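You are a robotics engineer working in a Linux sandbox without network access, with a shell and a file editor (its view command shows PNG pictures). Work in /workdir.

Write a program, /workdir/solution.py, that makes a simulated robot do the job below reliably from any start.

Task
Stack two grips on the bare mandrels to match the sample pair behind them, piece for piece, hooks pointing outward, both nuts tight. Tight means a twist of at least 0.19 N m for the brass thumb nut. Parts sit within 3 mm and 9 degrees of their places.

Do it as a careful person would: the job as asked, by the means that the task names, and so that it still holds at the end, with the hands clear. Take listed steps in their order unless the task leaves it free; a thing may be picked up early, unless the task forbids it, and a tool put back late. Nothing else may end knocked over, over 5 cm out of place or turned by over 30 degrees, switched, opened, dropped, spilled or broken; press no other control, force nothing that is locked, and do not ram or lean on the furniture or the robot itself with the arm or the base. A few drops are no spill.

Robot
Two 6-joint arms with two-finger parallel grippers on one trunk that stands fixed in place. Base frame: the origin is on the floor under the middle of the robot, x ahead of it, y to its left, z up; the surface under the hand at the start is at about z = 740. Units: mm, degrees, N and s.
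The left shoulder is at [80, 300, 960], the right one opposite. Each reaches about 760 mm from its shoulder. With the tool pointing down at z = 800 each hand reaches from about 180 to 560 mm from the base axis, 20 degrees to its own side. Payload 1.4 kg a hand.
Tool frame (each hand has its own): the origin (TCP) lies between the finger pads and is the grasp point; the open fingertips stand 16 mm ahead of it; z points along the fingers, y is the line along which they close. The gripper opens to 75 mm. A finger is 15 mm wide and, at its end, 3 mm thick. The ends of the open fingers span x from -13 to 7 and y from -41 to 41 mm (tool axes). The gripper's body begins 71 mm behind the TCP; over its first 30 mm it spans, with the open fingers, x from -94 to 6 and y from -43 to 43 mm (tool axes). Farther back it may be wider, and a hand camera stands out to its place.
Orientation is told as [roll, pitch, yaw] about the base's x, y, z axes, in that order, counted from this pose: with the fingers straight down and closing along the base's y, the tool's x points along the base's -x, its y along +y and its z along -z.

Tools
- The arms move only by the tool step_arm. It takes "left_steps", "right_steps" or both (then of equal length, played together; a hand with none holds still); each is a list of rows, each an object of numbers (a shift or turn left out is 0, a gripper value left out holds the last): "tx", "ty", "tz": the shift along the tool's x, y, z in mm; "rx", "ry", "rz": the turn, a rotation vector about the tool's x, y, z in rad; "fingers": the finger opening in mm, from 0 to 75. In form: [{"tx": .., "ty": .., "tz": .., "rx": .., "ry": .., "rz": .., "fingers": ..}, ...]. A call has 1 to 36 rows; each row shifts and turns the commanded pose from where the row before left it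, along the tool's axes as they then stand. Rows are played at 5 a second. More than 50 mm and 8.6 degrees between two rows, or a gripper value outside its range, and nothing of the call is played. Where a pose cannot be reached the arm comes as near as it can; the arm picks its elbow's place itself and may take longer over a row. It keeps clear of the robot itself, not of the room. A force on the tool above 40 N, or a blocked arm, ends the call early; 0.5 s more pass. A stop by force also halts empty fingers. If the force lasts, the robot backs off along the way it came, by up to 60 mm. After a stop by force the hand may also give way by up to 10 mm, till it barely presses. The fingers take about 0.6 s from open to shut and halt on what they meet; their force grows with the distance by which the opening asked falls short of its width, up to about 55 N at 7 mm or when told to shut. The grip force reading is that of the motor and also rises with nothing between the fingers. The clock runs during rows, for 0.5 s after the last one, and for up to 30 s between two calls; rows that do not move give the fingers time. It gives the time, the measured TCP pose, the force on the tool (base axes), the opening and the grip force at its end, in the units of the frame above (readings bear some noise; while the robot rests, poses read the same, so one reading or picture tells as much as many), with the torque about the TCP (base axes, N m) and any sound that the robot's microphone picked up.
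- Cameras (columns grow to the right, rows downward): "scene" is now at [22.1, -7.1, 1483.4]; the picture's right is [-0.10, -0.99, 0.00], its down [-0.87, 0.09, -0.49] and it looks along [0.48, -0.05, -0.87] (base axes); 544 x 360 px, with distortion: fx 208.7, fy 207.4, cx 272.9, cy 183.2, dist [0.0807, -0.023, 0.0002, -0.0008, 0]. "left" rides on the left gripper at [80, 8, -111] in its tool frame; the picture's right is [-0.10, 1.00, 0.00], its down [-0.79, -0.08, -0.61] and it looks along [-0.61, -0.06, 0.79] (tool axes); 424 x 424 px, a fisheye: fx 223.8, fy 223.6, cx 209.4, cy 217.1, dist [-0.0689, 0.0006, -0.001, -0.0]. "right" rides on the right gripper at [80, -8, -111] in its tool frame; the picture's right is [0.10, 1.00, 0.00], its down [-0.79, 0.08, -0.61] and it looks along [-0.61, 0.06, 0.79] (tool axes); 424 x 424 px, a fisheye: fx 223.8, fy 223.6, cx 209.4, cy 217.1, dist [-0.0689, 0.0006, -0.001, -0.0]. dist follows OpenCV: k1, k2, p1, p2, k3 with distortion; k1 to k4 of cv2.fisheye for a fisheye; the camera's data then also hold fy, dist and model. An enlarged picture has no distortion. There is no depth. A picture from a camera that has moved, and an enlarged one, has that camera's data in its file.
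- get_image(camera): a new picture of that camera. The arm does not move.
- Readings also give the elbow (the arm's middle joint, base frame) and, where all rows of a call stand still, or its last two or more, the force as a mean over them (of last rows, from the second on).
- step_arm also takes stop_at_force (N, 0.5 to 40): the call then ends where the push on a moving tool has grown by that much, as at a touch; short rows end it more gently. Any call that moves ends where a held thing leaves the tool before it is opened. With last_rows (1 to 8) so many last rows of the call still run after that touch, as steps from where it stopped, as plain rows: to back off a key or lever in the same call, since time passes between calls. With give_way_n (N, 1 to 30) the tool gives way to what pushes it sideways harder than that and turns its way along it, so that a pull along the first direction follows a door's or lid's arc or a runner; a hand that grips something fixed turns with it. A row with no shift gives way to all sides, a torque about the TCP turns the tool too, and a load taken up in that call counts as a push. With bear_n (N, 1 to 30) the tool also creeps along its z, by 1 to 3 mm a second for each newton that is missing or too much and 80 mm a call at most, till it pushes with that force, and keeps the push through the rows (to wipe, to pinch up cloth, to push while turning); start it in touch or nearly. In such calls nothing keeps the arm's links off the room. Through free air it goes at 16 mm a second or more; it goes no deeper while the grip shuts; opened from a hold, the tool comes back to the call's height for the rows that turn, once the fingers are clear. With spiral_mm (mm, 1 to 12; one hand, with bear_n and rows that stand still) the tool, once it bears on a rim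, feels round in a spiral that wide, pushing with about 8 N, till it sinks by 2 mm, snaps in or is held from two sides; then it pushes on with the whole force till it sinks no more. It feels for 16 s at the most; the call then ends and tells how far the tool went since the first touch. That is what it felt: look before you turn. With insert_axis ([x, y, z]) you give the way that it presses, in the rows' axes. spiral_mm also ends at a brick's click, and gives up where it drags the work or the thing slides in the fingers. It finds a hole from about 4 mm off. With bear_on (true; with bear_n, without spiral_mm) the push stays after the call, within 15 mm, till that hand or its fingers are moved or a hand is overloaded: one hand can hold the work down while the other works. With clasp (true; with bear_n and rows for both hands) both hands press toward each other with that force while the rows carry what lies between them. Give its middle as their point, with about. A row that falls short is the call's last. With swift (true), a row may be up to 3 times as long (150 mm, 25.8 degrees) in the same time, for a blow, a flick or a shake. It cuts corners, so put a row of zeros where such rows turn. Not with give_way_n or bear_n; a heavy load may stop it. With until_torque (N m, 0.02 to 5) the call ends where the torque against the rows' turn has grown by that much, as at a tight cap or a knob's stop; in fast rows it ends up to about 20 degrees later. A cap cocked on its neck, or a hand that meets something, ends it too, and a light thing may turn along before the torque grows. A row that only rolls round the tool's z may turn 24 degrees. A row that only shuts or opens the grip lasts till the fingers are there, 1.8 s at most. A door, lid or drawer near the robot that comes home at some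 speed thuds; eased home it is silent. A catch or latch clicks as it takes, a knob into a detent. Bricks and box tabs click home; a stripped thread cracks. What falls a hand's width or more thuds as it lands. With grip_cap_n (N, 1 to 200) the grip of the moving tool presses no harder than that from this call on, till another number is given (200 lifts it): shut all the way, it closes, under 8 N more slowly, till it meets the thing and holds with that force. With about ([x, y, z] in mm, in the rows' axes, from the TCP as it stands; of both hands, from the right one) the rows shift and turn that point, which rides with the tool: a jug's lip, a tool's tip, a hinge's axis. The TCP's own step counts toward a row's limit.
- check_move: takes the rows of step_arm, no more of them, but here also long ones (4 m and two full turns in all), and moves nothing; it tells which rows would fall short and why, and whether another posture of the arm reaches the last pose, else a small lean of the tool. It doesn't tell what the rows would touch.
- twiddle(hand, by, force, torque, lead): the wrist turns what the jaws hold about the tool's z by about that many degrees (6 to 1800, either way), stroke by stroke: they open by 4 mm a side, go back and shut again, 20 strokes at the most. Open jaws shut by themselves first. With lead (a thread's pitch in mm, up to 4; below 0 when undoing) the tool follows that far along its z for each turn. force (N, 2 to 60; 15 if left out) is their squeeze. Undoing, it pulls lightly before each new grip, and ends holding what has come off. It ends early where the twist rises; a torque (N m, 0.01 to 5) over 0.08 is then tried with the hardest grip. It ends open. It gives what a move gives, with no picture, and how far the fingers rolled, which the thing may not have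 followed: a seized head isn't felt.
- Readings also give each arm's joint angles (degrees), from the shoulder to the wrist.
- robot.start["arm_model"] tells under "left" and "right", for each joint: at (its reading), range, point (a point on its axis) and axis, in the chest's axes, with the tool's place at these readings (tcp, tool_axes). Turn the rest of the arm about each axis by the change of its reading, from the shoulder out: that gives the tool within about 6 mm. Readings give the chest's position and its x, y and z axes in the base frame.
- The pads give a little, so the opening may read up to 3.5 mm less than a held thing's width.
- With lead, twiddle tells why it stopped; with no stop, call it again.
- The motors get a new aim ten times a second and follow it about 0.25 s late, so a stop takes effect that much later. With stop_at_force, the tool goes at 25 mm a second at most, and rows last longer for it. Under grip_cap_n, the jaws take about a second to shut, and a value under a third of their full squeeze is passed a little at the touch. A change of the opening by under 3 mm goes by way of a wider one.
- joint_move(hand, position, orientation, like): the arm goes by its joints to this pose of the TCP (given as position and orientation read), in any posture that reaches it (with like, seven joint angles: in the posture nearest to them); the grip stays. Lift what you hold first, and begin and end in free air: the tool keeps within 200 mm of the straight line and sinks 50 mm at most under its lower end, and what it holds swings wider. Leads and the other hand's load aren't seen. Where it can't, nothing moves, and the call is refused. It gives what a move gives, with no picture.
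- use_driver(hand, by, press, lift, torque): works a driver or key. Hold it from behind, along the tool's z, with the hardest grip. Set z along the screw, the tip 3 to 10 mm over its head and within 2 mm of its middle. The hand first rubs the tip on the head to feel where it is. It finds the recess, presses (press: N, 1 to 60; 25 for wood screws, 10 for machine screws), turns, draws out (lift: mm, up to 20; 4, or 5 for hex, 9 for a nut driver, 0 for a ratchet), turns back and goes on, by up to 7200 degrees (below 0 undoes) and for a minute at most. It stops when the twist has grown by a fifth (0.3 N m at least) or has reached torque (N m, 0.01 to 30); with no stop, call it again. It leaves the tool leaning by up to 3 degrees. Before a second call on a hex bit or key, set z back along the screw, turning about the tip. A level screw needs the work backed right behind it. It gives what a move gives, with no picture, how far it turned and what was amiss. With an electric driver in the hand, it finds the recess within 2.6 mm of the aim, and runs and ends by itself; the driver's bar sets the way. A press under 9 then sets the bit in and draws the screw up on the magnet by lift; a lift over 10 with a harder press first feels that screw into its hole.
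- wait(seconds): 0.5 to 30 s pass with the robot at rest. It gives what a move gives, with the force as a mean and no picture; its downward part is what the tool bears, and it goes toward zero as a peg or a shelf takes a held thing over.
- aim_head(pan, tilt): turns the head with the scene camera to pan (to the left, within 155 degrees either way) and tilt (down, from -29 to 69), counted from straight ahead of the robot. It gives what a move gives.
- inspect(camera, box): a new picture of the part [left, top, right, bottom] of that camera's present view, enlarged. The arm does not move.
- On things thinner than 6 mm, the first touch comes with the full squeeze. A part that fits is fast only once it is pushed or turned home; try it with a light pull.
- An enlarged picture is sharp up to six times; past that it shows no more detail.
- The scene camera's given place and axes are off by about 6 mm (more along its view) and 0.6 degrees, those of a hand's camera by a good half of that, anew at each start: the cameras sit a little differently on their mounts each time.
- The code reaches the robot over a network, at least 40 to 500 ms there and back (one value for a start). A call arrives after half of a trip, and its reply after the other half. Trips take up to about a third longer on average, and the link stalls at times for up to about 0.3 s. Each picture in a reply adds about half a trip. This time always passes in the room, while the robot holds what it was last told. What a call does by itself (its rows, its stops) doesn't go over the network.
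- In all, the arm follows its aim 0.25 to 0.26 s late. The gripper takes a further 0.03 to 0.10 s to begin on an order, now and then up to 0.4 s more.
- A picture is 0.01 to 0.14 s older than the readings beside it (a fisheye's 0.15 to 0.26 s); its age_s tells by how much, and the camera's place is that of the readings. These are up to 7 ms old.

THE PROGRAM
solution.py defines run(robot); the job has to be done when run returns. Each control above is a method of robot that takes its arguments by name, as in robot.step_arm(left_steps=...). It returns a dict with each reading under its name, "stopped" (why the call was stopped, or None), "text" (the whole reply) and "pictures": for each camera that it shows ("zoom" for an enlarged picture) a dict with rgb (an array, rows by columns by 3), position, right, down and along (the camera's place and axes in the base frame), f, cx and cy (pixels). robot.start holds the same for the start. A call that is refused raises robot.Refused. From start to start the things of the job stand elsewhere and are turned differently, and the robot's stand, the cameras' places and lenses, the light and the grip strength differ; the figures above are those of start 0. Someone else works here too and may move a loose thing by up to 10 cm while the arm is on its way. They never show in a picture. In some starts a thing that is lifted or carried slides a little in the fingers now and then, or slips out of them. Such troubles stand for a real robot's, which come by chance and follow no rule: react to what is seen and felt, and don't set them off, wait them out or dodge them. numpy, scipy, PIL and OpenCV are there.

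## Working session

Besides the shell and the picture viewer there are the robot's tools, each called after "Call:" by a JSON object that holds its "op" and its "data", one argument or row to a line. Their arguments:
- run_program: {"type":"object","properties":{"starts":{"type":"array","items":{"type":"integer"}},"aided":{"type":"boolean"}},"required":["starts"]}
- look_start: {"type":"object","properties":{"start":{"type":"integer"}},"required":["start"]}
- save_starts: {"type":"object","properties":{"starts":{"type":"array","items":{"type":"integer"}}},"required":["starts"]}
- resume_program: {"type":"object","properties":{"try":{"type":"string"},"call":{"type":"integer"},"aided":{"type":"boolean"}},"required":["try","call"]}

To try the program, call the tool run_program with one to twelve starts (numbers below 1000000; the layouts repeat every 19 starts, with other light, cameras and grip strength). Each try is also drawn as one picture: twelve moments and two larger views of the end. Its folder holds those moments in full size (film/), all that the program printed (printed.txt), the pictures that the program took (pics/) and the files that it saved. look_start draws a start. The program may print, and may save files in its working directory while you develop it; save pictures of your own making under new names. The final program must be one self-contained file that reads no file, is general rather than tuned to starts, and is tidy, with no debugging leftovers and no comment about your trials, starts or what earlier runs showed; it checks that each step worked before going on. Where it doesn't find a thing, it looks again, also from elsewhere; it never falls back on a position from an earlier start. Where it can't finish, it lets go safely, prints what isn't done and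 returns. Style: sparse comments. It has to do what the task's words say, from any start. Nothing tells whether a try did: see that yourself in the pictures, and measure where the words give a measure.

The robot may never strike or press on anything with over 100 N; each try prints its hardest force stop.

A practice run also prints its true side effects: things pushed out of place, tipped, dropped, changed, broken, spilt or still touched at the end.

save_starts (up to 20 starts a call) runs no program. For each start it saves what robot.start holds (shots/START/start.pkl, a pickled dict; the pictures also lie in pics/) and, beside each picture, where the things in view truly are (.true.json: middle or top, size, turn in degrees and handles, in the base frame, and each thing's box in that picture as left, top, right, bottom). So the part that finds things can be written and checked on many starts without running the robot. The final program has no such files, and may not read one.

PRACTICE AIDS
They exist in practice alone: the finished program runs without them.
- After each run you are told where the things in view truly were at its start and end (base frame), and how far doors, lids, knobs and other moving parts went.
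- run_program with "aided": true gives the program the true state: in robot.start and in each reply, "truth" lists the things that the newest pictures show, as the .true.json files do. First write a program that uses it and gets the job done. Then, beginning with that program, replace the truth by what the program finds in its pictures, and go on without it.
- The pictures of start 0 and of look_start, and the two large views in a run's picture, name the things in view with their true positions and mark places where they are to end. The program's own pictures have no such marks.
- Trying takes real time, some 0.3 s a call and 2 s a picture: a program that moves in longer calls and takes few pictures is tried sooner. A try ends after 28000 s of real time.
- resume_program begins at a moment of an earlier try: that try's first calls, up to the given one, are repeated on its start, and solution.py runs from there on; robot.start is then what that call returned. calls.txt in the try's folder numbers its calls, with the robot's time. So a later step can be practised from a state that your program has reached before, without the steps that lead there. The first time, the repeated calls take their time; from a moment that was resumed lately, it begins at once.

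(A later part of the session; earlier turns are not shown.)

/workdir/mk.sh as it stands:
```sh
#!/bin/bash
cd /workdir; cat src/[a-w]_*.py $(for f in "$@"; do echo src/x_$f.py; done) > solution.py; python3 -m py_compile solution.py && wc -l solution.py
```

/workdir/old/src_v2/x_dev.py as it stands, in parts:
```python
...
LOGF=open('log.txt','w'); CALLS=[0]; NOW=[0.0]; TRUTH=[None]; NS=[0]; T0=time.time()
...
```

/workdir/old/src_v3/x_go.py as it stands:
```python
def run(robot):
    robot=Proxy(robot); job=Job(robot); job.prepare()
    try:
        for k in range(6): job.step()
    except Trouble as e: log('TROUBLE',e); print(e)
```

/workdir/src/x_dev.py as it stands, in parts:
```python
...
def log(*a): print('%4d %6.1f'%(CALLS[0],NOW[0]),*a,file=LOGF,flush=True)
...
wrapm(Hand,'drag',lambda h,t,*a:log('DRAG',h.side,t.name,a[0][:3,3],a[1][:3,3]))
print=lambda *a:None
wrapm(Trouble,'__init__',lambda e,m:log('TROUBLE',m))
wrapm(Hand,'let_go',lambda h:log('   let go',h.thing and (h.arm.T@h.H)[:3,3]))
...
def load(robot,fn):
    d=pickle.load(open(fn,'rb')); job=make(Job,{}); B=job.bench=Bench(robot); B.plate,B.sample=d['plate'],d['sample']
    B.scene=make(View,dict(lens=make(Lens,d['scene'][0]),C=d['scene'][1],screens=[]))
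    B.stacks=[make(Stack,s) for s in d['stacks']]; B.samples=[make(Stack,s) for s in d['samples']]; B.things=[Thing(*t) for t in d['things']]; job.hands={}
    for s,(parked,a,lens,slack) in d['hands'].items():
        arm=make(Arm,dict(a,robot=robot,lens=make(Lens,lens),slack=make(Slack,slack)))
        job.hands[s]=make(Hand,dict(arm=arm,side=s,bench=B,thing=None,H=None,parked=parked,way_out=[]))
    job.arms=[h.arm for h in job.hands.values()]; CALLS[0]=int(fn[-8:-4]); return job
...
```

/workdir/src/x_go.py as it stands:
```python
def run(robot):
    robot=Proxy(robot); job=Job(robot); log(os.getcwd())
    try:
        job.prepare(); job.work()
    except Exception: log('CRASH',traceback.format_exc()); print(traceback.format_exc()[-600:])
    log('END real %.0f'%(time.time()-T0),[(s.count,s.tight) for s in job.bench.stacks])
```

```bash
cd /workdir; ./mk.sh dev go
```

```text
1984 solution.py
```

Call:
{"op": "run_program", "data": {
  "starts": [29,30,31,33,34,35],
  "aided": true
}}

```text
start 29: the program crashed; ended at 0 s after 0 calls; force stops 0; side effects: none; picture: runs/026_start29/film.png
truly, at the start (base frame, mm): brass ferrule middle [599.0, 227.0, 748.0], turned -68.0 degrees; black horn ring middle [567.0, -236.0, 744.0], turned 108.0 degrees; white bone ring middle [350.0, 171.0, 744.0], turned 106.0 degrees; dark grip block middle [334.0, -76.0, 760.0], turned -10.0 degrees; white bone ring middle [462.0, -228.0, 744.0], turned -94.0 degrees; black horn ring middle [461.0, 296.0, 744.0], turned -8.0 degrees; dark hooked pommel middle [422.0, 70.0, 756.0], turned 77.0 degrees; brass end ring middle [290.0, -262.0, 744.0], turned -39.0 degrees; steel ferrule middle [682.0, 239.0, 748.0], turned 68.0 degrees; red resin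 ring middle [530.0, -349.0, 744.0], turned -105.0 degrees; pale grip block middle [543.0, 370.0, 754.0], turned 5.0 degrees; black horn ring middle [613.0, -22.0, 744.0], turned 21.0 degrees; pale grip block middle [455.0, 180.0, 754.0], turned 0.0 degrees; red resin ring middle [580.0, 68.0, 744.0], turned -177.0 degrees; pale hooked pommel middle [283.0, 261.0, 756.0], turned 22.0 degrees; brass thumb nut middle [644.0, -279.0, 746.0], turned -122.0 degrees
truly, at the end (base frame, mm): brass ferrule middle [599.0, 227.0, 748.0], turned -68.0 degrees; black horn ring middle [567.0, -236.0, 744.0], turned 108.0 degrees; white bone ring middle [350.0, 171.0, 744.0], turned 106.0 degrees; dark grip block middle [334.0, -76.0, 760.0], turned -10.0 degrees; white bone ring middle [462.0, -228.0, 744.0], turned -94.0 degrees; black horn ring middle [461.0, 296.0, 744.0], turned -8.0 degrees; dark hooked pommel middle [422.0, 70.0, 756.0], turned 77.0 degrees; brass end ring middle [290.0, -262.0, 744.0], turned -39.0 degrees; steel ferrule middle [682.0, 239.0, 748.0], turned 68.0 degrees; red resin ring middle [530.0, -349.0, 744.0], turned -105.0 degrees; pale grip block middle [543.0, 370.0, 754.0], turned 5.0 degrees; black horn ring middle [613.0, -22.0, 744.0], turned 21.0 degrees; pale grip block middle [455.0, 180.0, 754.0], turned 0.0 degrees; red resin ring middle [580.0, 68.0, 744.0], turned -177.0 degrees; pale hooked pommel middle [283.0, 261.0, 756.0], turned 22.0 degrees; brass thumb nut middle [644.0, -279.0, 746.0], turned -122.0 degrees
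Traceback (most recent call last):
  File "solution.py", line 1980, in run
    robot=Proxy(robot); job=Job(robot); log(os.getcwd())
                                        ~~~^^^^^^^^^^^^^
  File "solution.py", line 1895, in log
    def log(*a): print('%4d %6.1f'%(CALLS[0],NOW[0]),*a,file=LOGF,flush=True)
                 ~~~~~^^^^^^^^^^^^^^^^^^^^^^^^^^^^^^^^^^^^^^^^^^^^^^^^^^^^^^^
TypeError: <lambda>() got an unexpected keyword argument 'file'

start 30: the program crashed; ended at 0 s after 0 calls; force stops 0; side effects: none; picture: runs/026_start30/film.png
truly, at the start (base frame, mm): brass ferrule middle [435.0, 330.0, 748.0], turned 167.0 degrees; black horn ring middle [547.0, 146.0, 744.0], turned -160.0 degrees; white bone ring middle [362.0, -43.0, 744.0], turned 180.0 degrees; dark grip block middle [412.0, -274.0, 760.0], turned -174.0 degrees; white bone ring middle [533.0, -231.0, 744.0], turned 100.0 degrees; black horn ring middle [477.0, 404.0, 744.0], turned -163.0 degrees; dark hooked pommel middle [565.0, -112.0, 756.0], turned 109.0 degrees; brass end ring middle [546.0, 42.0, 744.0], turned 90.0 degrees; steel ferrule middle [586.0, 273.0, 748.0], turned 52.0 degrees; red resin ring middle [397.0, -117.0, 744.0], turned -92.0 degrees; black horn ring middle [595.0, -468.0, 744.0], turned 17.0 degrees; pale grip block middle [402.0, 96.0, 754.0], turned 11.0 degrees; red resin ring middle [350.0, -394.0, 744.0], turned 57.0 degrees; pale hooked pommel middle [428.0, 193.0, 756.0], turned 12.0 degrees; brass thumb nut middle [600.0, -238.0, 746.0], turned -85.0 degrees; brass thumb nut middle [577.0, -335.0, 746.0], turned 4.0 degrees
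truly, at the end (base frame, mm): brass ferrule middle [435.0, 330.0, 748.0], turned 167.0 degrees; black horn ring middle [547.0, 146.0, 744.0], turned -160.0 degrees; white bone ring middle [362.0, -43.0, 744.0], turned 180.0 degrees; dark grip block middle [412.0, -274.0, 760.0], turned -174.0 degrees; white bone ring middle [533.0, -231.0, 744.0], turned 100.0 degrees; black horn ring middle [477.0, 404.0, 744.0], turned -163.0 degrees; dark hooked pommel middle [565.0, -112.0, 756.0], turned 109.0 degrees; brass end ring middle [546.0, 42.0, 744.0], turned 90.0 degrees; steel ferrule middle [586.0, 273.0, 748.0], turned 52.0 degrees; red resin ring middle [397.0, -117.0, 744.0], turned -92.0 degrees; black horn ring middle [595.0, -468.0, 744.0], turned 17.0 degrees; pale grip block middle [402.0, 96.0, 754.0], turned 11.0 degrees; red resin ring middle [350.0, -394.0, 744.0], turned 57.0 degrees; pale hooked pommel middle [428.0, 193.0, 756.0], turned 12.0 degrees; brass thumb nut middle [600.0, -238.0, 746.0], turned -85.0 degrees; brass thumb nut middle [577.0, -335.0, 746.0], turned 4.0 degrees
Traceback (most recent call last):
  File "solution.py", line 1980, in run
    robot=Proxy(robot); job=Job(robot); log(os.getcwd())
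                                        ~~~^^^^^^^^^^^^^
  File "solution.py", line 1895, in log
    def log(*a): print('%4d %6.1f'%(CALLS[0],NOW[0]),*a,file=LOGF,flush=True)
                 ~~~~~^^^^^^^^^^^^^^^^^^^^^^^^^^^^^^^^^^^^^^^^^^^^^^^^^^^^^^^
TypeError: <lambda>() got an unexpected keyword argument 'file'

start 31: the program crashed; ended at 0 s after 0 calls; force stops 0; side effects: none; picture: runs/026_start31/film.png
truly, at the start (base frame, mm): brass ferrule middle [376.0, 9.0, 748.0], turned -68.0 degrees; black horn ring middle [418.0, -143.0, 744.0], turned -164.0 degrees; dark grip block middle [342.0, -230.0, 760.0], turned -179.0 degrees; white bone ring middle [430.0, -325.0, 744.0], turned 113.0 degrees; black horn ring middle [393.0, 444.0, 744.0], turned -30.0 degrees; dark hooked pommel middle [311.0, 73.0, 756.0], turned 77.0 degrees; brass end ring middle [716.0, -270.0, 744.0], turned -118.0 degrees; steel ferrule middle [595.0, 218.0, 748.0], turned 74.0 degrees; red resin ring middle [525.0, -278.0, 744.0], turned -143.0 degrees; pale grip block middle [448.0, 335.0, 754.0], turned -132.0 degrees; black horn ring middle [401.0, -454.0, 744.0], turned 175.0 degrees; pale grip block middle [314.0, 328.0, 754.0], turned 31.0 degrees; red resin ring middle [421.0, -74.0, 744.0], turned -62.0 degrees; pale hooked pommel middle [491.0, 178.0, 756.0], turned 51.0 degrees; brass thumb nut middle [421.0, -221.0, 746.0], turned -97.0 degrees; brass thumb nut middle [595.0, -312.0, 746.0], turned -2.0 degrees
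truly, at the end (base frame, mm): brass ferrule middle [376.0, 9.0, 748.0], turned -68.0 degrees; black horn ring middle [418.0, -143.0, 744.0], turned -164.0 degrees; dark grip block middle [342.0, -230.0, 760.0], turned -179.0 degrees; white bone ring middle [430.0, -325.0, 744.0], turned 113.0 degrees; black horn ring middle [393.0, 444.0, 744.0], turned -30.0 degrees; dark hooked pommel middle [311.0, 73.0, 756.0], turned 77.0 degrees; brass end ring middle [716.0, -270.0, 744.0], turned -118.0 degrees; steel ferrule middle [595.0, 218.0, 748.0], turned 74.0 degrees; red resin ring middle [525.0, -278.0, 744.0], turned -143.0 degrees; pale grip block middle [448.0, 335.0, 754.0], turned -132.0 degrees; black horn ring middle [401.0, -454.0, 744.0], turned 175.0 degrees; pale grip block middle [314.0, 328.0, 754.0], turned 31.0 degrees; red resin ring middle [421.0, -74.0, 744.0], turned -62.0 degrees; pale hooked pommel middle [491.0, 178.0, 756.0], turned 51.0 degrees; brass thumb nut middle [421.0, -221.0, 746.0], turned -97.0 degrees; brass thumb nut middle [595.0, -312.0, 746.0], turned -2.0 degrees
Traceback (most recent call last):
  File "solution.py", line 1980, in run
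    robot=Proxy(robot); job=Job(robot); log(os.getcwd())
                                        ~~~^^^^^^^^^^^^^
  File "solution.py", line 1895, in log
    def log(*a): print('%4d %6.1f'%(CALLS[0],NOW[0]),*a,file=LOGF,flush=True)
                 ~~~~~^^^^^^^^^^^^^^^^^^^^^^^^^^^^^^^^^^^^^^^^^^^^^^^^^^^^^^^
TypeError: <lambda>() got an unexpected keyword argument 'file'

start 33: the program crashed; ended at 0 s after 0 calls; force stops 0; side effects: none; picture: runs/026_start33/film.png
truly, at the start (base frame, mm): brass ferrule middle [388.0, 285.0, 748.0], turned 166.0 degrees; black horn ring middle [387.0, -74.0, 744.0], turned 37.0 degrees; white bone ring middle [609.0, 101.0, 744.0], turned -157.0 degrees; dark grip block middle [376.0, -252.0, 760.0], turned 131.0 degrees; white bone ring middle [335.0, -152.0, 744.0], turned -118.0 degrees; black horn ring middle [534.0, 515.0, 744.0], turned -104.0 degrees; dark hooked pommel middle [610.0, -97.0, 756.0], turned -141.0 degrees; brass end ring middle [547.0, 134.0, 744.0], turned -117.0 degrees; steel ferrule middle [374.0, 78.0, 748.0], turned -71.0 degrees; red resin ring middle [485.0, -88.0, 744.0], turned 68.0 degrees; pale grip block middle [353.0, 437.0, 754.0], turned 82.0 degrees; black horn ring middle [477.0, -237.0, 744.0], turned 29.0 degrees; pale grip block middle [741.0, 249.0, 754.0], turned 117.0 degrees; red resin ring middle [507.0, -410.0, 744.0], turned 60.0 degrees; pale hooked pommel middle [514.0, 363.0, 756.0], turned -101.0 degrees; brass thumb nut middle [634.0, -251.0, 746.0], turned -92.0 degrees
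truly, at the end (base frame, mm): brass ferrule middle [388.0, 285.0, 748.0], turned 166.0 degrees; black horn ring middle [387.0, -74.0, 744.0], turned 37.0 degrees; white bone ring middle [609.0, 101.0, 744.0], turned -157.0 degrees; dark grip block middle [376.0, -252.0, 760.0], turned 131.0 degrees; white bone ring middle [335.0, -152.0, 744.0], turned -118.0 degrees; black horn ring middle [534.0, 515.0, 744.0], turned -104.0 degrees; dark hooked pommel middle [610.0, -97.0, 756.0], turned -141.0 degrees; brass end ring middle [547.0, 134.0, 744.0], turned -117.0 degrees; steel ferrule middle [374.0, 78.0, 748.0], turned -71.0 degrees; red resin ring middle [485.0, -88.0, 744.0], turned 68.0 degrees; pale grip block middle [353.0, 437.0, 754.0], turned 82.0 degrees; black horn ring middle [477.0, -237.0, 744.0], turned 29.0 degrees; pale grip block middle [741.0, 249.0, 754.0], turned 117.0 degrees; red resin ring middle [507.0, -410.0, 744.0], turned 60.0 degrees; pale hooked pommel middle [514.0, 363.0, 756.0], turned -101.0 degrees; brass thumb nut middle [634.0, -251.0, 746.0], turned -92.0 degrees
Traceback (most recent call last):
  File "solution.py", line 1980, in run
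    robot=Proxy(robot); job=Job(robot); log(os.getcwd())
                                        ~~~^^^^^^^^^^^^^
  File "solution.py", line 1895, in log
    def log(*a): print('%4d %6.1f'%(CALLS[0],NOW[0]),*a,file=LOGF,flush=True)
                 ~~~~~^^^^^^^^^^^^^^^^^^^^^^^^^^^^^^^^^^^^^^^^^^^^^^^^^^^^^^^
TypeError: <lambda>() got an unexpected keyword argument 'file'

start 34: the program crashed; ended at 0 s after 0 calls; force stops 0; side effects: none; picture: runs/026_start34/film.png
truly, at the start (base frame, mm): brass ferrule middle [435.0, 409.0, 748.0], turned -97.0 degrees; black horn ring middle [644.0, -56.0, 744.0], turned -123.0 degrees; white bone ring middle [554.0, -258.0, 744.0], turned -95.0 degrees; dark grip block middle [450.0, -291.0, 760.0], turned -178.0 degrees; white bone ring middle [350.0, -100.0, 744.0], turned 105.0 degrees; black horn ring middle [295.0, 152.0, 744.0], turned -40.0 degrees; dark hooked pommel middle [502.0, 158.0, 756.0], turned -28.0 degrees; brass end ring middle [515.0, -367.0, 744.0], turned 9.0 degrees; steel ferrule middle [503.0, 254.0, 748.0], turned 108.0 degrees; red resin ring middle [301.0, -396.0, 744.0], turned 164.0 degrees; pale grip block middle [375.0, 123.0, 754.0], turned -44.0 degrees; black horn ring middle [596.0, -173.0, 744.0], turned -60.0 degrees; pale grip block middle [411.0, -44.0, 754.0], turned -127.0 degrees; red resin ring middle [383.0, -255.0, 744.0], turned 21.0 degrees; pale hooked pommel middle [431.0, 347.0, 756.0], turned -170.0 degrees; brass thumb nut middle [700.0, -344.0, 746.0], turned -85.0 degrees
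truly, at the end (base frame, mm): brass ferrule middle [435.0, 409.0, 748.0], turned -97.0 degrees; black horn ring middle [644.0, -56.0, 744.0], turned -123.0 degrees; white bone ring middle [554.0, -258.0, 744.0], turned -95.0 degrees; dark grip block middle [450.0, -291.0, 760.0], turned -178.0 degrees; white bone ring middle [350.0, -100.0, 744.0], turned 105.0 degrees; black horn ring middle [295.0, 152.0, 744.0], turned -40.0 degrees; dark hooked pommel middle [502.0, 158.0, 756.0], turned -28.0 degrees; brass end ring middle [515.0, -367.0, 744.0], turned 9.0 degrees; steel ferrule middle [503.0, 254.0, 748.0], turned 108.0 degrees; red resin ring middle [301.0, -396.0, 744.0], turned 164.0 degrees; pale grip block middle [375.0, 123.0, 754.0], turned -44.0 degrees; black horn ring middle [596.0, -173.0, 744.0], turned -60.0 degrees; pale grip block middle [411.0, -44.0, 754.0], turned -127.0 degrees; red resin ring middle [383.0, -255.0, 744.0], turned 21.0 degrees; pale hooked pommel middle [431.0, 347.0, 756.0], turned -170.0 degrees; brass thumb nut middle [700.0, -344.0, 746.0], turned -85.0 degrees
Traceback (most recent call last):
  File "solution.py", line 1980, in run
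    robot=Proxy(robot); job=Job(robot); log(os.getcwd())
                                        ~~~^^^^^^^^^^^^^
  File "solution.py", line 1895, in log
    def log(*a): print('%4d %6.1f'%(CALLS[0],NOW[0]),*a,file=LOGF,flush=True)
                 ~~~~~^^^^^^^^^^^^^^^^^^^^^^^^^^^^^^^^^^^^^^^^^^^^^^^^^^^^^^^
TypeError: <lambda>() got an unexpected keyword argument 'file'

start 35: the program crashed; ended at 0 s after 0 calls; force stops 0; side effects: none; picture: runs/026_start35/film.png
truly, at the start (base frame, mm): brass ferrule middle [542.0, 451.0, 748.0], turned -128.0 degrees; black horn ring middle [417.0, 194.0, 744.0], turned 139.0 degrees; white bone ring middle [618.0, 24.0, 744.0], turned 108.0 degrees; dark grip block middle [388.0, -39.0, 760.0], turned 38.0 degrees; white bone ring middle [602.0, -265.0, 744.0], turned 146.0 degrees; black horn ring middle [400.0, 285.0, 744.0], turned -35.0 degrees; dark hooked pommel middle [376.0, 553.0, 756.0], turned 178.0 degrees; brass end ring middle [493.0, -148.0, 744.0], turned -161.0 degrees; steel ferrule middle [413.0, 106.0, 748.0], turned 108.0 degrees; red resin ring middle [512.0, -68.0, 744.0], turned -101.0 degrees; pale grip block middle [334.0, 355.0, 754.0], turned 143.0 degrees; black horn ring middle [346.0, 104.0, 744.0], turned 44.0 degrees; pale grip block middle [546.0, 283.0, 754.0], turned -173.0 degrees; red resin ring middle [307.0, -91.0, 744.0], turned -39.0 degrees; pale hooked pommel middle [489.0, 360.0, 756.0], turned -89.0 degrees; brass thumb nut middle [382.0, -282.0, 746.0], turned -97.0 degrees
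truly, at the end (base frame, mm): brass ferrule middle [542.0, 451.0, 748.0], turned -128.0 degrees; black horn ring middle [417.0, 194.0, 744.0], turned 139.0 degrees; white bone ring middle [618.0, 24.0, 744.0], turned 108.0 degrees; dark grip block middle [388.0, -39.0, 760.0], turned 38.0 degrees; white bone ring middle [602.0, -265.0, 744.0], turned 146.0 degrees; black horn ring middle [400.0, 285.0, 744.0], turned -35.0 degrees; dark hooked pommel middle [376.0, 553.0, 756.0], turned 178.0 degrees; brass end ring middle [493.0, -148.0, 744.0], turned -161.0 degrees; steel ferrule middle [413.0, 106.0, 748.0], turned 108.0 degrees; red resin ring middle [512.0, -68.0, 744.0], turned -101.0 degrees; pale grip block middle [334.0, 355.0, 754.0], turned 143.0 degrees; black horn ring middle [346.0, 104.0, 744.0], turned 44.0 degrees; pale grip block middle [546.0, 283.0, 754.0], turned -173.0 degrees; red resin ring middle [307.0, -91.0, 744.0], turned -39.0 degrees; pale hooked pommel middle [489.0, 360.0, 756.0], turned -89.0 degrees; brass thumb nut middle [382.0, -282.0, 746.0], turned -97.0 degrees
Traceback (most recent call last):
  File "solution.py", line 1980, in run
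    robot=Proxy(robot); job=Job(robot); log(os.getcwd())
                                        ~~~^^^^^^^^^^^^^
  File "solution.py", line 1895, in log
    def log(*a): print('%4d %6.1f'%(CALLS[0],NOW[0]),*a,file=LOGF,flush=True)
                 ~~~~~^^^^^^^^^^^^^^^^^^^^^^^^^^^^^^^^^^^^^^^^^^^^^^^^^^^^^^^
TypeError: <lambda>() got an unexpected keyword argument 'file'
```

```bash
cd /workdir; export OMP_NUM_THREADS=1; python3 - <<'E'
s=open('src/x_dev.py').read()
s=s.replace("print=lambda *a:None\n","").replace("def log(*a): print('%4d %6.1f'%(CALLS[0],NOW[0]),*a,file=LOGF,flush=True)","_print=print\ndef log(*a): _print('%4d %6.1f'%(CALLS[0],NOW[0]),*a,file=LOGF,flush=True)\ndef print(*a): pass")
open('src/x_dev.py','w').write(s)
s=open('src/x_go.py').read().replace("; print(traceback.format_exc()[-600:])","")
open('src/x_go.py','w').write(s)
open('smoke.py','w').write('''import pickle,runpy,os,glob,ast,builtins,sys
src=open('/workdir/solution.py').read(); tree=ast.parse(src)
os.makedirs('/tmp/smoke',exist_ok=True); os.chdir('/tmp/smoke')
g=runpy.run_path('/workdir/solution.py')
bound={n.id for n in ast.walk(tree) if isinstance(n,ast.Name) and not isinstance(n.ctx,ast.Load)}|{n.arg for n in ast.walk(tree) if isinstance(n,ast.arg)}|{n.name for n in ast.walk(tree) if isinstance(n,(ast.FunctionDef,ast.ExceptHandler))}
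print('undefined:',{n.id for n in ast.walk(tree) if isinstance(n,ast.Name)}-bound-set(g)-set(dir(builtins)))
attrs={n.attr for n in ast.walk(tree) if isinstance(n,ast.Attribute) and isinstance(n.value,ast.Name) and n.value.id in('self','arm','bench','hand','stack','thing') and isinstance(n.ctx,ast.Load)}
known={n.attr for n in ast.walk(tree) if isinstance(n,ast.Attribute) and not isinstance(n.ctx,ast.Load)}|{n.name for n in ast.walk(tree) if isinstance(n,ast.FunctionDef)}|bound
print('unknown attrs:',attrs-known)
class Done(BaseException): pass
class R:
    class Refused(Exception): pass
    start=pickle.load(open(sorted(glob.glob('/workdir/shots/*/start.pkl'))[0],'rb')); n=0
    def __getattr__(s,name):
        def f(**k):
            R.n+=1
            if R.n>5: raise Done
            return dict(s.start,stopped=None,pictures=dict(s.start['pictures'],zoom=s.start['pictures'].get(k.get('camera'))))
        return f
try: g['run'](R())
except Done: print('smoke ok')
if os.path.exists('log.txt'): print(open('log.txt').read()[-600:])
''')
E
echo 'python3 smoke.py' >> mk.sh; ./mk.sh dev go
```

```text
1985 solution.py
undefined: set()
unknown attrs: set()
smoke ok
   0    0.0 /tmp/smoke
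```

Call:
{"op": "run_program", "data": {
  "starts": [29,30,31,33,34,35],
  "aided": true
}}

```text
start 29: the program ran to its end; ended at 1779 s after 1087 calls; force stops 0; side effects: gr a6 is still touched; picture: runs/027_start29/film.png
truly, at the start (base frame, mm): brass ferrule middle [599.0, 227.0, 748.0], turned -68.0 degrees; black horn ring middle [567.0, -236.0, 744.0], turned 108.0 degrees; white bone ring middle [350.0, 171.0, 744.0], turned 106.0 degrees; dark grip block middle [334.0, -76.0, 760.0], turned -10.0 degrees; white bone ring middle [462.0, -228.0, 744.0], turned -94.0 degrees; black horn ring middle [461.0, 296.0, 744.0], turned -8.0 degrees; dark hooked pommel middle [422.0, 70.0, 756.0], turned 77.0 degrees; brass end ring middle [290.0, -262.0, 744.0], turned -39.0 degrees; steel ferrule middle [682.0, 239.0, 748.0], turned 68.0 degrees; red resin ring middle [530.0, -349.0, 744.0], turned -105.0 degrees; pale grip block middle [543.0, 370.0, 754.0], turned 5.0 degrees; black horn ring middle [613.0, -22.0, 744.0], turned 21.0 degrees; pale grip block middle [455.0, 180.0, 754.0], turned 0.0 degrees; red resin ring middle [580.0, 68.0, 744.0], turned -177.0 degrees; pale hooked pommel middle [283.0, 261.0, 756.0], turned 22.0 degrees; brass thumb nut middle [644.0, -279.0, 746.0], turned -122.0 degrees
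truly, at the end (base frame, mm): brass ferrule middle [495.0, 110.0, 764.0], turned -90.0 degrees; black horn ring middle [495.0, -10.0, 812.0], turned -90.0 degrees; white bone ring middle [495.0, 110.0, 784.0], turned 91.0 degrees; dark grip block middle [495.0, 110.0, 808.0], turned -89.0 degrees; white bone ring middle [495.0, 110.0, 832.0], turned -91.0 degrees; black horn ring middle [495.0, 110.0, 776.0], turned -91.0 degrees; dark hooked pommel middle [5.0, 605.0, 957.0], turned -78.0 degrees; brass end ring middle [290.0, -262.0, 744.0], turned -39.0 degrees; steel ferrule middle [495.0, -10.0, 764.0], turned 91.0 degrees; pale grip block middle [495.0, -10.0, 794.0], turned -90.0 degrees; black horn ring middle [495.0, 110.0, 840.0], turned 90.0 degrees; pale grip block middle [495.0, -10.0, 830.0], turned 90.0 degrees; red resin ring middle [495.0, -10.0, 848.0], turned 90.0 degrees; pale hooked pommel middle [495.0, -22.0, 868.0], turned -90.0 degrees; brass thumb nut middle [495.0, -10.0, 890.0], turned -113.0 degrees; brass thumb nut middle [272.0, 88.0, 746.0], turned 99.0 degrees

start 30: the program ran to its end; ended at 2058 s after 1030 calls; force stops 0; side effects: none; picture: runs/027_start30/film.png
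truly, at the start (base frame, mm): brass ferrule middle [435.0, 330.0, 748.0], turned 167.0 degrees; black horn ring middle [547.0, 146.0, 744.0], turned -160.0 degrees; white bone ring middle [362.0, -43.0, 744.0], turned 180.0 degrees; dark grip block middle [412.0, -274.0, 760.0], turned -174.0 degrees; white bone ring middle [533.0, -231.0, 744.0], turned 100.0 degrees; black horn ring middle [477.0, 404.0, 744.0], turned -163.0 degrees; dark hooked pommel middle [565.0, -112.0, 756.0], turned 109.0 degrees; brass end ring middle [546.0, 42.0, 744.0], turned 90.0 degrees; steel ferrule middle [586.0, 273.0, 748.0], turned 52.0 degrees; red resin ring middle [397.0, -117.0, 744.0], turned -92.0 degrees; black horn ring middle [595.0, -468.0, 744.0], turned 17.0 degrees; pale grip block middle [402.0, 96.0, 754.0], turned 11.0 degrees; red resin ring middle [350.0, -394.0, 744.0], turned 57.0 degrees; pale hooked pommel middle [428.0, 193.0, 756.0], turned 12.0 degrees; brass thumb nut middle [600.0, -238.0, 746.0], turned -85.0 degrees; brass thumb nut middle [577.0, -335.0, 746.0], turned 4.0 degrees
truly, at the end (base frame, mm): brass ferrule middle [495.0, 60.0, 764.0], turned 90.0 degrees; black horn ring middle [495.0, 60.0, 840.0], turned 87.0 degrees; white bone ring middle [495.0, 60.0, 784.0], turned 89.0 degrees; dark grip block middle [495.0, 60.0, 808.0], turned -91.0 degrees; white bone ring middle [495.0, 60.0, 832.0], turned -92.0 degrees; black horn ring middle [495.0, 60.0, 776.0], turned 90.0 degrees; dark hooked pommel middle [496.0, 72.0, 860.0], turned 87.0 degrees; brass end ring middle [495.0, 61.0, 880.0], turned 82.0 degrees; steel ferrule middle [495.0, -60.0, 764.0], turned -91.0 degrees; red resin ring middle [495.0, -60.0, 776.0],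 turned -90.0 degrees; pale grip block middle [495.0, -60.0, 830.0], turned -89.0 degrees; black horn ring middle [495.0, -60.0, 812.0], turned 91.0 degrees; pale grip block middle [495.0, -60.0, 794.0], turned 88.0 degrees; red resin ring middle [495.0, -60.0, 848.0], turned 91.0 degrees; pale hooked pommel middle [495.0, -72.0, 868.0], turned -90.0 degrees; brass thumb nut middle [495.0, 60.0, 890.0], turned -47.0 degrees

start 31: the program ran to its end; ended at 2350 s after 1289 calls; force stops 0; side effects: none; picture: runs/027_start31/film.png
truly, at the start (base frame, mm): brass ferrule middle [376.0, 9.0, 748.0], turned -68.0 degrees; black horn ring middle [418.0, -143.0, 744.0], turned -164.0 degrees; dark grip block middle [342.0, -230.0, 760.0], turned -179.0 degrees; white bone ring middle [430.0, -325.0, 744.0], turned 113.0 degrees; black horn ring middle [393.0, 444.0, 744.0], turned -30.0 degrees; dark hooked pommel middle [311.0, 73.0, 756.0], turned 77.0 degrees; brass end ring middle [716.0, -270.0, 744.0], turned -118.0 degrees; steel ferrule middle [595.0, 218.0, 748.0], turned 74.0 degrees; red resin ring middle [525.0, -278.0, 744.0], turned -143.0 degrees; pale grip block middle [448.0, 335.0, 754.0], turned -132.0 degrees; black horn ring middle [401.0, -454.0, 744.0], turned 175.0 degrees; pale grip block middle [314.0, 328.0, 754.0], turned 31.0 degrees; red resin ring middle [421.0, -74.0, 744.0], turned -62.0 degrees; pale hooked pommel middle [491.0, 178.0, 756.0], turned 51.0 degrees; brass thumb nut middle [421.0, -221.0, 746.0], turned -97.0 degrees; brass thumb nut middle [595.0, -312.0, 746.0], turned -2.0 degrees
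truly, at the end (base frame, mm): brass ferrule middle [495.0, 60.0, 764.0], turned -90.0 degrees; black horn ring middle [495.0, -59.0, 812.0], turned -90.0 degrees; white bone ring middle [495.0, 60.0, 784.0], turned 90.0 degrees; dark grip block middle [495.0, 60.0, 808.0], turned -91.0 degrees; white bone ring middle [495.0, 60.0, 832.0], turned -90.0 degrees; black horn ring middle [495.0, 60.0, 776.0], turned -90.0 degrees; dark hooked pommel middle [495.0, 72.0, 860.0], turned 90.0 degrees; brass end ring middle [495.0, 61.0, 880.0], turned -90.0 degrees; steel ferrule middle [495.0, -60.0, 764.0], turned 90.0 degrees; red resin ring middle [495.0, -60.0, 776.0], turned -90.0 degrees; pale grip block middle [495.0, -60.0, 794.0], turned 90.0 degrees; black horn ring middle [495.0, 60.0, 840.0], turned -90.0 degrees; pale grip block middle [495.0, -60.0, 830.0], turned -89.0 degrees; red resin ring middle [495.0, -60.0, 848.0], turned -87.0 degrees; pale hooked pommel middle [496.0, -72.0, 868.0], turned -87.0 degrees; brass thumb nut middle [495.0, -60.0, 890.0], turned -84.0 degrees

start 33: the program ran to its end; ended at 399 s after 220 calls; force stops 0; side effects: none; picture: runs/027_start33/film.png
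truly, at the start (base frame, mm): brass ferrule middle [388.0, 285.0, 748.0], turned 166.0 degrees; black horn ring middle [387.0, -74.0, 744.0], turned 37.0 degrees; white bone ring middle [609.0, 101.0, 744.0], turned -157.0 degrees; dark grip block middle [376.0, -252.0, 760.0], turned 131.0 degrees; white bone ring middle [335.0, -152.0, 744.0], turned -118.0 degrees; black horn ring middle [534.0, 515.0, 744.0], turned -104.0 degrees; dark hooked pommel middle [610.0, -97.0, 756.0], turned -141.0 degrees; brass end ring middle [547.0, 134.0, 744.0], turned -117.0 degrees; steel ferrule middle [374.0, 78.0, 748.0], turned -71.0 degrees; red resin ring middle [485.0, -88.0, 744.0], turned 68.0 degrees; pale grip block middle [353.0, 437.0, 754.0], turned 82.0 degrees; black horn ring middle [477.0, -237.0, 744.0], turned 29.0 degrees; pale grip block middle [741.0, 249.0, 754.0], turned 117.0 degrees; red resin ring middle [507.0, -410.0, 744.0], turned 60.0 degrees; pale hooked pommel middle [514.0, 363.0, 756.0], turned -101.0 degrees; brass thumb nut middle [634.0, -251.0, 746.0], turned -92.0 degrees
truly, at the end (base frame, mm): brass ferrule middle [495.0, 110.0, 764.0], turned 90.0 degrees; black horn ring middle [387.0, -74.0, 744.0], turned 37.0 degrees; white bone ring middle [495.0, 110.0, 832.0], turned 90.0 degrees; dark grip block middle [495.0, 110.0, 808.0], turned 90.0 degrees; white bone ring middle [495.0, 110.0, 784.0], turned -90.0 degrees; black horn ring middle [495.0, 110.0, 776.0], turned 91.0 degrees; dark hooked pommel middle [610.0, -97.0, 756.0], turned -141.0 degrees; brass end ring middle [401.0, 54.0, 744.0], turned -16.0 degrees; steel ferrule middle [374.0, 78.0, 748.0], turned -71.0 degrees; red resin ring middle [485.0, -88.0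, 744.0], turned 68.0 degrees; pale grip block middle [353.0, 437.0, 754.0], turned 82.0 degrees; black horn ring middle [477.0, -237.0, 744.0], turned 29.0 degrees; pale grip block middle [741.0, 249.0, 754.0], turned 117.0 degrees; red resin ring middle [507.0, -410.0, 744.0], turned 60.0 degrees; pale hooked pommel middle [423.0, 370.0, 756.0], turned -109.0 degrees; brass thumb nut middle [634.0, -251.0, 746.0], turned -92.0 degrees

start 34: the program ran to its end; ended at 2483 s after 1148 calls; force stops 0; side effects: none; picture: runs/027_start34/film.png
truly, at the start (base frame, mm): brass ferrule middle [435.0, 409.0, 748.0], turned -97.0 degrees; black horn ring middle [644.0, -56.0, 744.0], turned -123.0 degrees; white bone ring middle [554.0, -258.0, 744.0], turned -95.0 degrees; dark grip block middle [450.0, -291.0, 760.0], turned -178.0 degrees; white bone ring middle [350.0, -100.0, 744.0], turned 105.0 degrees; black horn ring middle [295.0, 152.0, 744.0], turned -40.0 degrees; dark hooked pommel middle [502.0, 158.0, 756.0], turned -28.0 degrees; brass end ring middle [515.0, -367.0, 744.0], turned 9.0 degrees; steel ferrule middle [503.0, 254.0, 748.0], turned 108.0 degrees; red resin ring middle [301.0, -396.0, 744.0], turned 164.0 degrees; pale grip block middle [375.0, 123.0, 754.0], turned -44.0 degrees; black horn ring middle [596.0, -173.0, 744.0], turned -60.0 degrees; pale grip block middle [411.0, -44.0, 754.0], turned -127.0 degrees; red resin ring middle [383.0, -255.0, 744.0], turned 21.0 degrees; pale hooked pommel middle [431.0, 347.0, 756.0], turned -170.0 degrees; brass thumb nut middle [700.0, -344.0, 746.0], turned -85.0 degrees
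truly, at the end (base frame, mm): brass ferrule middle [495.0, 10.0, 764.0], turned 88.0 degrees; black horn ring middle [495.0, 10.0, 776.0], turned -90.0 degrees; white bone ring middle [495.0, 10.0, 832.0], turned -91.0 degrees; dark grip block middle [495.0, 10.0, 808.0], turned -90.0 degrees; white bone ring middle [495.0, 10.0, 784.0], turned 90.0 degrees; black horn ring middle [495.0, -110.0, 812.0], turned -91.0 degrees; dark hooked pommel middle [495.0, 23.0, 860.0], turned 89.0 degrees; brass end ring middle [496.0, 9.0, 880.0], turned 90.0 degrees; steel ferrule middle [495.0, -109.0, 764.0], turned 89.0 degrees; red resin ring middle [495.0, -110.0, 848.0], turned -94.0 degrees; pale grip block middle [495.0, -110.0, 830.0], turned -92.0 degrees; black horn ring middle [495.0, 10.0, 840.0], turned -91.0 degrees; pale grip block middle [495.0, -110.0, 794.0], turned -91.0 degrees; red resin ring middle [495.0, -110.0, 776.0], turned 89.0 degrees; pale hooked pommel middle [495.0, -122.0, 868.0], turned -88.0 degrees; brass thumb nut middle [495.0, 10.0, 890.0], turned -47.0 degrees

start 35: the program ran to its end; ended at 3262 s after 1958 calls; force stops 0; side effects: none; picture: runs/027_start35/film.png
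truly, at the start (base frame, mm): brass ferrule middle [542.0, 451.0, 748.0], turned -128.0 degrees; black horn ring middle [417.0, 194.0, 744.0], turned 139.0 degrees; white bone ring middle [618.0, 24.0, 744.0], turned 108.0 degrees; dark grip block middle [388.0, -39.0, 760.0], turned 38.0 degrees; white bone ring middle [602.0, -265.0, 744.0], turned 146.0 degrees; black horn ring middle [400.0, 285.0, 744.0], turned -35.0 degrees; dark hooked pommel middle [376.0, 553.0, 756.0], turned 178.0 degrees; brass end ring middle [493.0, -148.0, 744.0], turned -161.0 degrees; steel ferrule middle [413.0, 106.0, 748.0], turned 108.0 degrees; red resin ring middle [512.0, -68.0, 744.0], turned -101.0 degrees; pale grip block middle [334.0, 355.0, 754.0], turned 143.0 degrees; black horn ring middle [346.0, 104.0, 744.0], turned 44.0 degrees; pale grip block middle [546.0, 283.0, 754.0], turned -173.0 degrees; red resin ring middle [307.0, -91.0, 744.0], turned -39.0 degrees; pale hooked pommel middle [489.0, 360.0, 756.0], turned -89.0 degrees; brass thumb nut middle [382.0, -282.0, 746.0], turned -97.0 degrees
truly, at the end (base frame, mm): brass ferrule middle [495.0, 160.0, 764.0], turned 90.0 degrees; black horn ring middle [495.0, 160.0, 840.0], turned 89.0 degrees; white bone ring middle [495.0, 160.0, 832.0], turned 89.0 degrees; dark grip block middle [495.0, 160.0, 808.0], turned -90.0 degrees; white bone ring middle [495.0, 160.0, 784.0], turned -90.0 degrees; black horn ring middle [495.0, 160.0, 776.0], turned -90.0 degrees; dark hooked pommel middle [495.0, 172.0, 860.0], turned 89.0 degrees; brass end ring middle [496.0, 161.0, 879.0], turned 89.0 degrees; steel ferrule middle [495.0, 40.0, 764.0], turned 90.0 degrees; red resin ring middle [495.0, 40.0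, 776.0], turned -91.0 degrees; pale grip block middle [495.0, 40.0, 830.0], turned 88.0 degrees; black horn ring middle [495.0, 40.0, 812.0], turned 88.0 degrees; pale grip block middle [495.0, 40.0, 794.0], turned 89.0 degrees; red resin ring middle [495.0, 40.0, 848.0], turned -92.0 degrees; pale hooked pommel middle [495.0, 28.0, 868.0], turned -87.0 degrees; brass thumb nut middle [495.0, 40.0, 890.0], turned 81.0 degrees
```

```bash
cd /workdir; cat > summ.py <<'E'
import sys,glob,re,collections
for d in sorted(glob.glob('runs/%s_start*'%sys.argv[1])):
    if len(sys.argv)>2 and d.split('start')[1] not in sys.argv[2:]: continue
    L=open(d+'/log.txt').read().splitlines()
    c=lambda p:sum(p in l for l in L)
    print('==',d[5:],'picks',c('PICK'),'puts',c('PUT'),'thread',c('THREAD'),'miss',c('sunk False'),'strokes',c('stroke'),'drag',c('DRAG'),'|',L[-1][:80])
    seen=collections.OrderedDict()
    for l in L:
        if 'TROUBLE' in l or 'CRASH' in l or ('!!' in l and 'torque' not in l) or 'threaded False' in l or re.match(r'\w*Error',l):
            seen.setdefault(l[12:].strip()[:110],[]).append(l[:4].strip())
    for k,v in seen.items(): print('    ',k,'@',','.join(v[:6]),'x%d'%len(v) if len(v)>6 else '')
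E
python3 summ.py 027; head -1 runs/027_start29/log.txt
```

```text
== 027_start29 picks 31 puts 35 thread 18 miss 12 strokes 21 drag 0 | 1087 1779.0 END real 1593 [(6, False), (8, True)]
     !! None stopped in row 9 (left hand): the held thing left the tool; the commanded pose is now the measured one @ 257 
     TROUBLE the left arm stopped: stopped in row 9 (left hand): the held thing left the tool; the commanded pose i @ 257 
     TROUBLE the steel ferrule is not between the fingers as it should be @ 258 
     TROUBLE the pale pommel is not where it was @ 585 
     threaded False @ 750,991,1009,1027 
     !! None stopped in row 5 (right hand): the held thing left the tool; the commanded pose is now the measured on @ 768 
     TROUBLE the right arm stopped: stopped in row 5 (right hand): the held thing left the tool; the commanded pose @ 768 
     !! None stopped in row 16 (right hand): the held thing left the tool; the commanded pose is now the measured o @ 948 
     TROUBLE the dark pommel is not seen in the fingers @ 1045,1047,1049,1051,1053,1055 x21
== 027_start30 picks 24 puts 6 thread 17 miss 6 strokes 51 drag 1 | 1030 2057.6 END real 1945 [(9, True), (8, True)]
     TROUBLE the white ring is not where it was @ 94 
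     !! None stopped in row 24 (right hand): the held thing left the tool; the commanded pose is now the measured o @ 711 
     !! None stopped in row 24 (left hand): the held thing left the tool; the commanded pose is now the measured on @ 1019 
== 027_start31 picks 33 puts 14 thread 22 miss 22 strokes 39 drag 0 | 1289 2349.5 END real 2108 [(9, True), (8, True)]
     TROUBLE the white ring is not where it was @ 104 
     threaded False @ 226,383,561,734 
     !! None stopped in row 12 (left hand): the held thing left the tool; the commanded pose is now the measured on @ 799 
     TROUBLE the left arm stopped: stopped in row 12 (left hand): the held thing left the tool; the commanded pose  @ 799 
     TROUBLE the brass ring is not on its mandrel @ 802 
     !! None stopped in row 20 (left hand): the held thing left the tool; the commanded pose is now the measured on @ 1020 
     !! None stopped in row 5 (right hand): the held thing left the tool; the commanded pose is now the measured on @ 1228 
     !! None stopped in row 16 (right hand): the held thing left the tool; the commanded pose is now the measured o @ 1278 
== 027_start33 picks 8 puts 2 thread 5 miss 1 strokes 0 drag 0 |  220  398.6 END real 379 [(5, False), (0, False)]
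     TROUBLE something is under the fingers at the brass ring @ 39 
     !! None stopped in row 27 (left hand): the held thing left the tool; the commanded pose is now the measured on @ 62 
     TROUBLE the left arm stopped: stopped in row 27 (left hand): the held thing left the tool; the commanded pose  @ 62 
     TROUBLE the brass ring is not between the fingers as it should be @ 63 
     CRASH Traceback (most recent call last): @ 220 
     NoneType' object is not subscriptable @ Type 
== 027_start34 picks 38 puts 13 thread 18 miss 2 strokes 41 drag 0 | 1148 2483.2 END real 2241 [(9, True), (8, True)]
     TROUBLE the pale short block is not where it was @ 185 
     TROUBLE the pale pommel is not where it was @ 311,325,354,386,397,409 x7
     !! None stopped in row 25 (right hand): the held thing left the tool; the commanded pose is now the measured o @ 666 
     threaded False @ 921 
     !! None stopped in row 21 (left hand): the held thing left the tool; the commanded pose is now the measured on @ 1137 
== 027_start35 picks 43 puts 25 thread 35 miss 43 strokes 69 drag 0 | 1958 3262.3 END real 3261 [(9, True), (8, True)]
     threaded False @ 105,566,668,756,1344,1362 x18
     TROUBLE the pale pommel is not where it was @ 764 
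     !! None stopped in row 20 (left hand): the held thing left the tool; the commanded pose is now the measured on @ 1220,1945 
     TROUBLE the nut is not between the fingers @ 1850,1875 
     TROUBLE the left arm stopped: it fell short @ 1878 
   0    0.0 /workdir/runs/027_start29
```

```bash
cd /workdir; grep -A14 CRASH runs/027_start33/log.txt | tail -8; cat > k24.py <<'E'
import sys,glob,re,numpy as np
np.set_printoptions(precision=1,suppress=True,linewidth=200)
def vec(s): return np.array([float(v) for v in re.findall(r'\[([^\]]*)\]',s)[0].split()])
for d in sorted(glob.glob('runs/%s_start*'%sys.argv[1])):
    if len(sys.argv)>2 and d.split('start')[1] not in sys.argv[2:]: continue
    L=open(d+'/log.txt').read().splitlines()
    C=np.array([vec(l) for l in L if ' corr ' in l])
    print(d[5:],'corr n',len(C),'med',np.median(abs(C),0),'p90',np.percentile(abs(C),90,0))
    out='';arm=''
    for l in L:
        if ' play ' in l: arm=l.split()[3]
        if 'THREAD' in l: out+='\n %s %s %s:'%(l[:4],arm,l[19:].replace(' ','')[:18])
        if 'sunk' in l:
            v=vec(l); out+=' %s%d'%('' if 'True' in l else 'X',-v[2])
    print(' | '.join(o.strip() for o in out.split('\n') if 'X' in o))
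E
python3 k24.py 027
```

```text
  File "solution.py", line 1918, in g
    r=f(self,*a,**k)
  File "solution.py", line 1864, in step
    if hand.pick(grasp) and (takers or not hand.thread(stack)):
       ~~~~~~~~~^^^^^^^
  File "solution.py", line 1918, in g
    r=f(self,*a,**k)
  File "solution.py", line 1583, in pick
027_start29 corr n 363 med [1.5 1.3 1.6] p90 [3.9 3.3 4.8]
37 l brassferruleleft: X2 12 37 94 | 131 l darklongblockleft: X1 16 42 104 | 451 r paleshortblockrigh: X1 7 34 77 | 507 r redringright: X1 X1 X1 11 34 49 | 653 r brassnutright: X1 X1 X1 X1 X0 X1
027_start30 corr n 322 med [0.9 1.  1.4] p90 [2.6 2.2 3.9]
64 l blackringleft: X4 16 40 95 | 199 l whiteringleft: X3 X3 10 35 69 | 467 r paleshortblockrigh: X0 13 41 84 | 766 r brassnutleft: X3 X2 11
027_start31 corr n 422 med [1.4 0.8 1.4] p90 [3.2 2.  4.3]
63 l blackringleft: X2 X1 10 36 97 | 137 l whiteringleft: X2 X2 X2 X2 11 36 98 | 240 l darklongblockleft: X1 X1 X1 X0 16 41 103 | 549 r paleshortblockrigh: X1 | 580 r paleshortblockrigh: X0 10 37 111 | 671 r paleshortblockrigh: X0 X1 X1 X1 X1 X1 | 823 l brassringleft: X2 X1 X1 10 25 | 883 r brassnutleft: X2 10
027_start33 corr n 62 med [0.8 0.9 1.6] p90 [1.8 1.6 3.8]
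82 l brassferruleleft: X0 12 39 96
027_start34 corr n 363 med [1.1 1.4 1. ] p90 [4.  4.1 2.8]
276 r redringright: X2 8 36 52 | 733 l whiteringleft: X1 11 37 97
027_start35 corr n 694 med [1.6 1.5 1.7] p90 [3.6 3.5 4.6]
39 l brassferruleleft: X0 X0 X1 X2 X1 X0 | 122 l brassferruleleft: X1 X2 X2 X2 11 39 100 | 353 l paleshortblockrigh: X1 X1 11 36 | 403 l redringright: X3 X1 10 35 | 504 l darklongblockleft: X1 X1 X1 X0 X2 X1 | 585 l darklongblockleft: X2 X1 X1 12 38 110 | 685 r palepommelright: X0 X1 X0 X0 X1 X0 | 805 r palepommelright: X0 X0 X0 X1 X0 15 40 48 | 889 r brassnutright: X4 10 | 1283 l blackringleft: X4 X1 X1 13 36 62 | 1398 l darkpommelleft: X0 X1 | 1614 l darkpommelleft: X1 X1 X1 11 39 56
```

```bash
cd /workdir; cat > k25.py <<'E'
import sys,glob,re,numpy as np
np.set_printoptions(precision=2,suppress=True,linewidth=200)
def plays(d):
    L=open(d+'/log.txt').read().splitlines(); out={'l':[],'r':[]}
    for i,l in enumerate(L):
        if ' play ' in l and ' Q ' in l:
            q=np.array(l.split(' Q ')[1].split(),float); w=l.split()
            out[w[3]].append((q[:6],q[6:],i+1<len(L) and ' corr ' in L[i+1],int(w[4]),int(w[0])))
    return out
if __name__=='__main__':
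  for d in sorted(glob.glob('runs/%s_start*'%sys.argv[1])):
    for s,P in plays(d).items():
        rows=[(b[0]-a[0],b[1]-b[0]) for a,b in zip(P,P[1:]) if b[2]]
        if len(rows)<30: continue
        dq,lead=map(np.array,zip(*rows)); t=''
        for j in range(6):
            u,v=lead[dq[:,j]>.15,j],lead[dq[:,j]<-.15,j]
            mad=lambda x:np.median(abs(x-np.median(x)))*1.5
            t+=' |%5.2f %5.2f ~%.2f'%(np.median(u),np.median(v),(mad(u)+mad(v))/2)
        print(d[-2:],s,t)
E
python3 k25.py 027; sed -n '/^  39 .*THREAD/,/^  60 /p' runs/027_start35/log.txt | grep -E "play|corr|sink" | sed -E 's/ +/ /g; s/T \[.*Q//' | head -24
```

```text
29 l  |-0.05 -0.15 ~0.20 | 0.63 -0.40 ~0.32 |-0.09 -0.34 ~0.35 |-0.15 -0.38 ~0.96 | 0.32 -0.20 ~0.23 |-0.05 -0.29 ~0.24
29 r  |-0.06 -0.30 ~0.24 | 0.62 -0.65 ~0.48 | 1.01 -1.22 ~1.22 | 0.56 -0.85 ~0.77 | 0.21 -0.20 ~0.19 | 0.15 -0.16 ~0.24
30 l  | 0.19  0.05 ~0.12 | 0.58 -0.57 ~0.39 | 0.29 -0.22 ~0.39 | 0.13 -0.38 ~0.39 | 0.14 -0.21 ~0.12 | 0.37 -0.05 ~0.21
30 r  |-0.08 -0.20 ~0.18 | 0.41 -0.56 ~0.41 |-0.02 -0.90 ~0.75 | 0.73 -0.07 ~0.61 | 0.05 -0.37 ~0.18 |-0.06 -0.34 ~0.34
31 l  | 0.10 -0.03 ~0.15 | 0.57 -0.39 ~0.35 |-0.08 -0.29 ~0.38 | 0.03 -0.16 ~0.38 | 0.26 -0.22 ~0.15 | 0.13 -0.14 ~0.25
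31 r  |-0.04 -0.22 ~0.16 | 0.56 -0.33 ~0.51 |-0.54 -0.41 ~1.00 | 0.50  0.14 ~0.78 | 0.04 -0.41 ~0.19 | 0.22 -0.39 ~0.44
33 l  | 0.09 -0.11 ~0.12 | 0.30 -0.45 ~0.38 | 0.61 -0.03 ~1.01 |-0.25 -0.65 ~0.83 | 0.20 -0.18 ~0.16 | 0.25 -0.12 ~0.34
34 l  | 0.01 -0.09 ~0.11 | 0.49 -0.39 ~0.32 |-0.04 -0.68 ~0.84 | 0.44 -0.21 ~0.44 | 0.21 -0.22 ~0.16 |-0.08 -0.32 ~0.22
34 r  | 0.27  0.14 ~0.27 | 0.62 -0.41 ~0.41 | 0.07 -0.51 ~0.61 |-0.05 -0.51 ~0.48 | 0.19 -0.30 ~0.19 | 0.27  0.06 ~0.26
35 l  | 0.13 -0.04 ~0.18 | 0.71 -0.25 ~0.36 |-0.58 -0.50 ~0.71 | 0.19 -0.10 ~0.54 | 0.15 -0.27 ~0.18 | 0.27 -0.31 ~0.43
35 r  | 0.22 -0.00 ~0.18 |-0.10 -1.24 ~0.38 | 1.16  0.14 ~0.83 | 0.01 -0.67 ~0.44 | 0.32 -0.22 ~0.18 | 0.32  0.11 ~0.18
 41 108.6 play l 42  11.44 40.69 59.37 75.80 61.94 -75.85 11.71 40.85 58.87 75.40 61.81 -75.73
 43 110.0 play l 2  11.75 40.38 61.87 73.22 62.03 -75.58 12.01 39.79 61.97 72.57 61.81 -75.19
 43 110.0 corr [-1.4 1.1 -2.4]
 46 111.9 play l 2  11.88 40.19 63.53 71.45 61.47 -75.44 12.01 39.54 64.01 70.67 61.10 -74.89
 46 111.9 corr [-0.5 -0.7 0.5]
 49 113.5 play l 1  11.56 39.74 65.56 70.05 61.42 -75.27 11.61 39.42 64.97 69.98 61.10 -74.89
 49 113.5 corr [-2.1 1.8 -2.2]
 49 113.5 sink from [ 1.9 2.2 2.3 0.1 0.5 -179.8]
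 50 115.4 play l 6  11.37 38.91 67.77 67.79 60.50 -75.24 11.61 39.72 69.39 65.25 61.10 -74.89
 51 116.9 play l 4  11.52 39.80 60.42 74.51 61.26 -75.20 11.75 40.35 59.23 75.40 61.40 -75.25
 53 118.4 play l 2  11.60 40.64 61.71 73.50 61.20 -75.49 11.95 40.85 61.07 73.68 61.40 -75.25
 53 118.4 corr [-1.4 0.9 -6.5]
 56 120.0 play l 1  11.68 40.32 64.33 70.97 61.36 -75.47 11.92 39.79 63.80 71.14 61.70 -75.25
 56 120.0 corr [-1.3 0.4 -4.6]
 59 121.7 play l 1  11.69 39.96 65.67 69.73 61.33 -75.52 12.07 39.79 65.09 69.67 61.84 -74.81
 59 121.7 corr [-1.9 1.2 -1.4]
 59 121.7 sink from [ 1.2 2. 0.1 0.2 -0.2 179.8]
 60 123.3 play l 5  11.76 38.79 67.85 67.57 61.38 -74.83 12.07 40.04 68.68 65.82 61.84 -74.81
```

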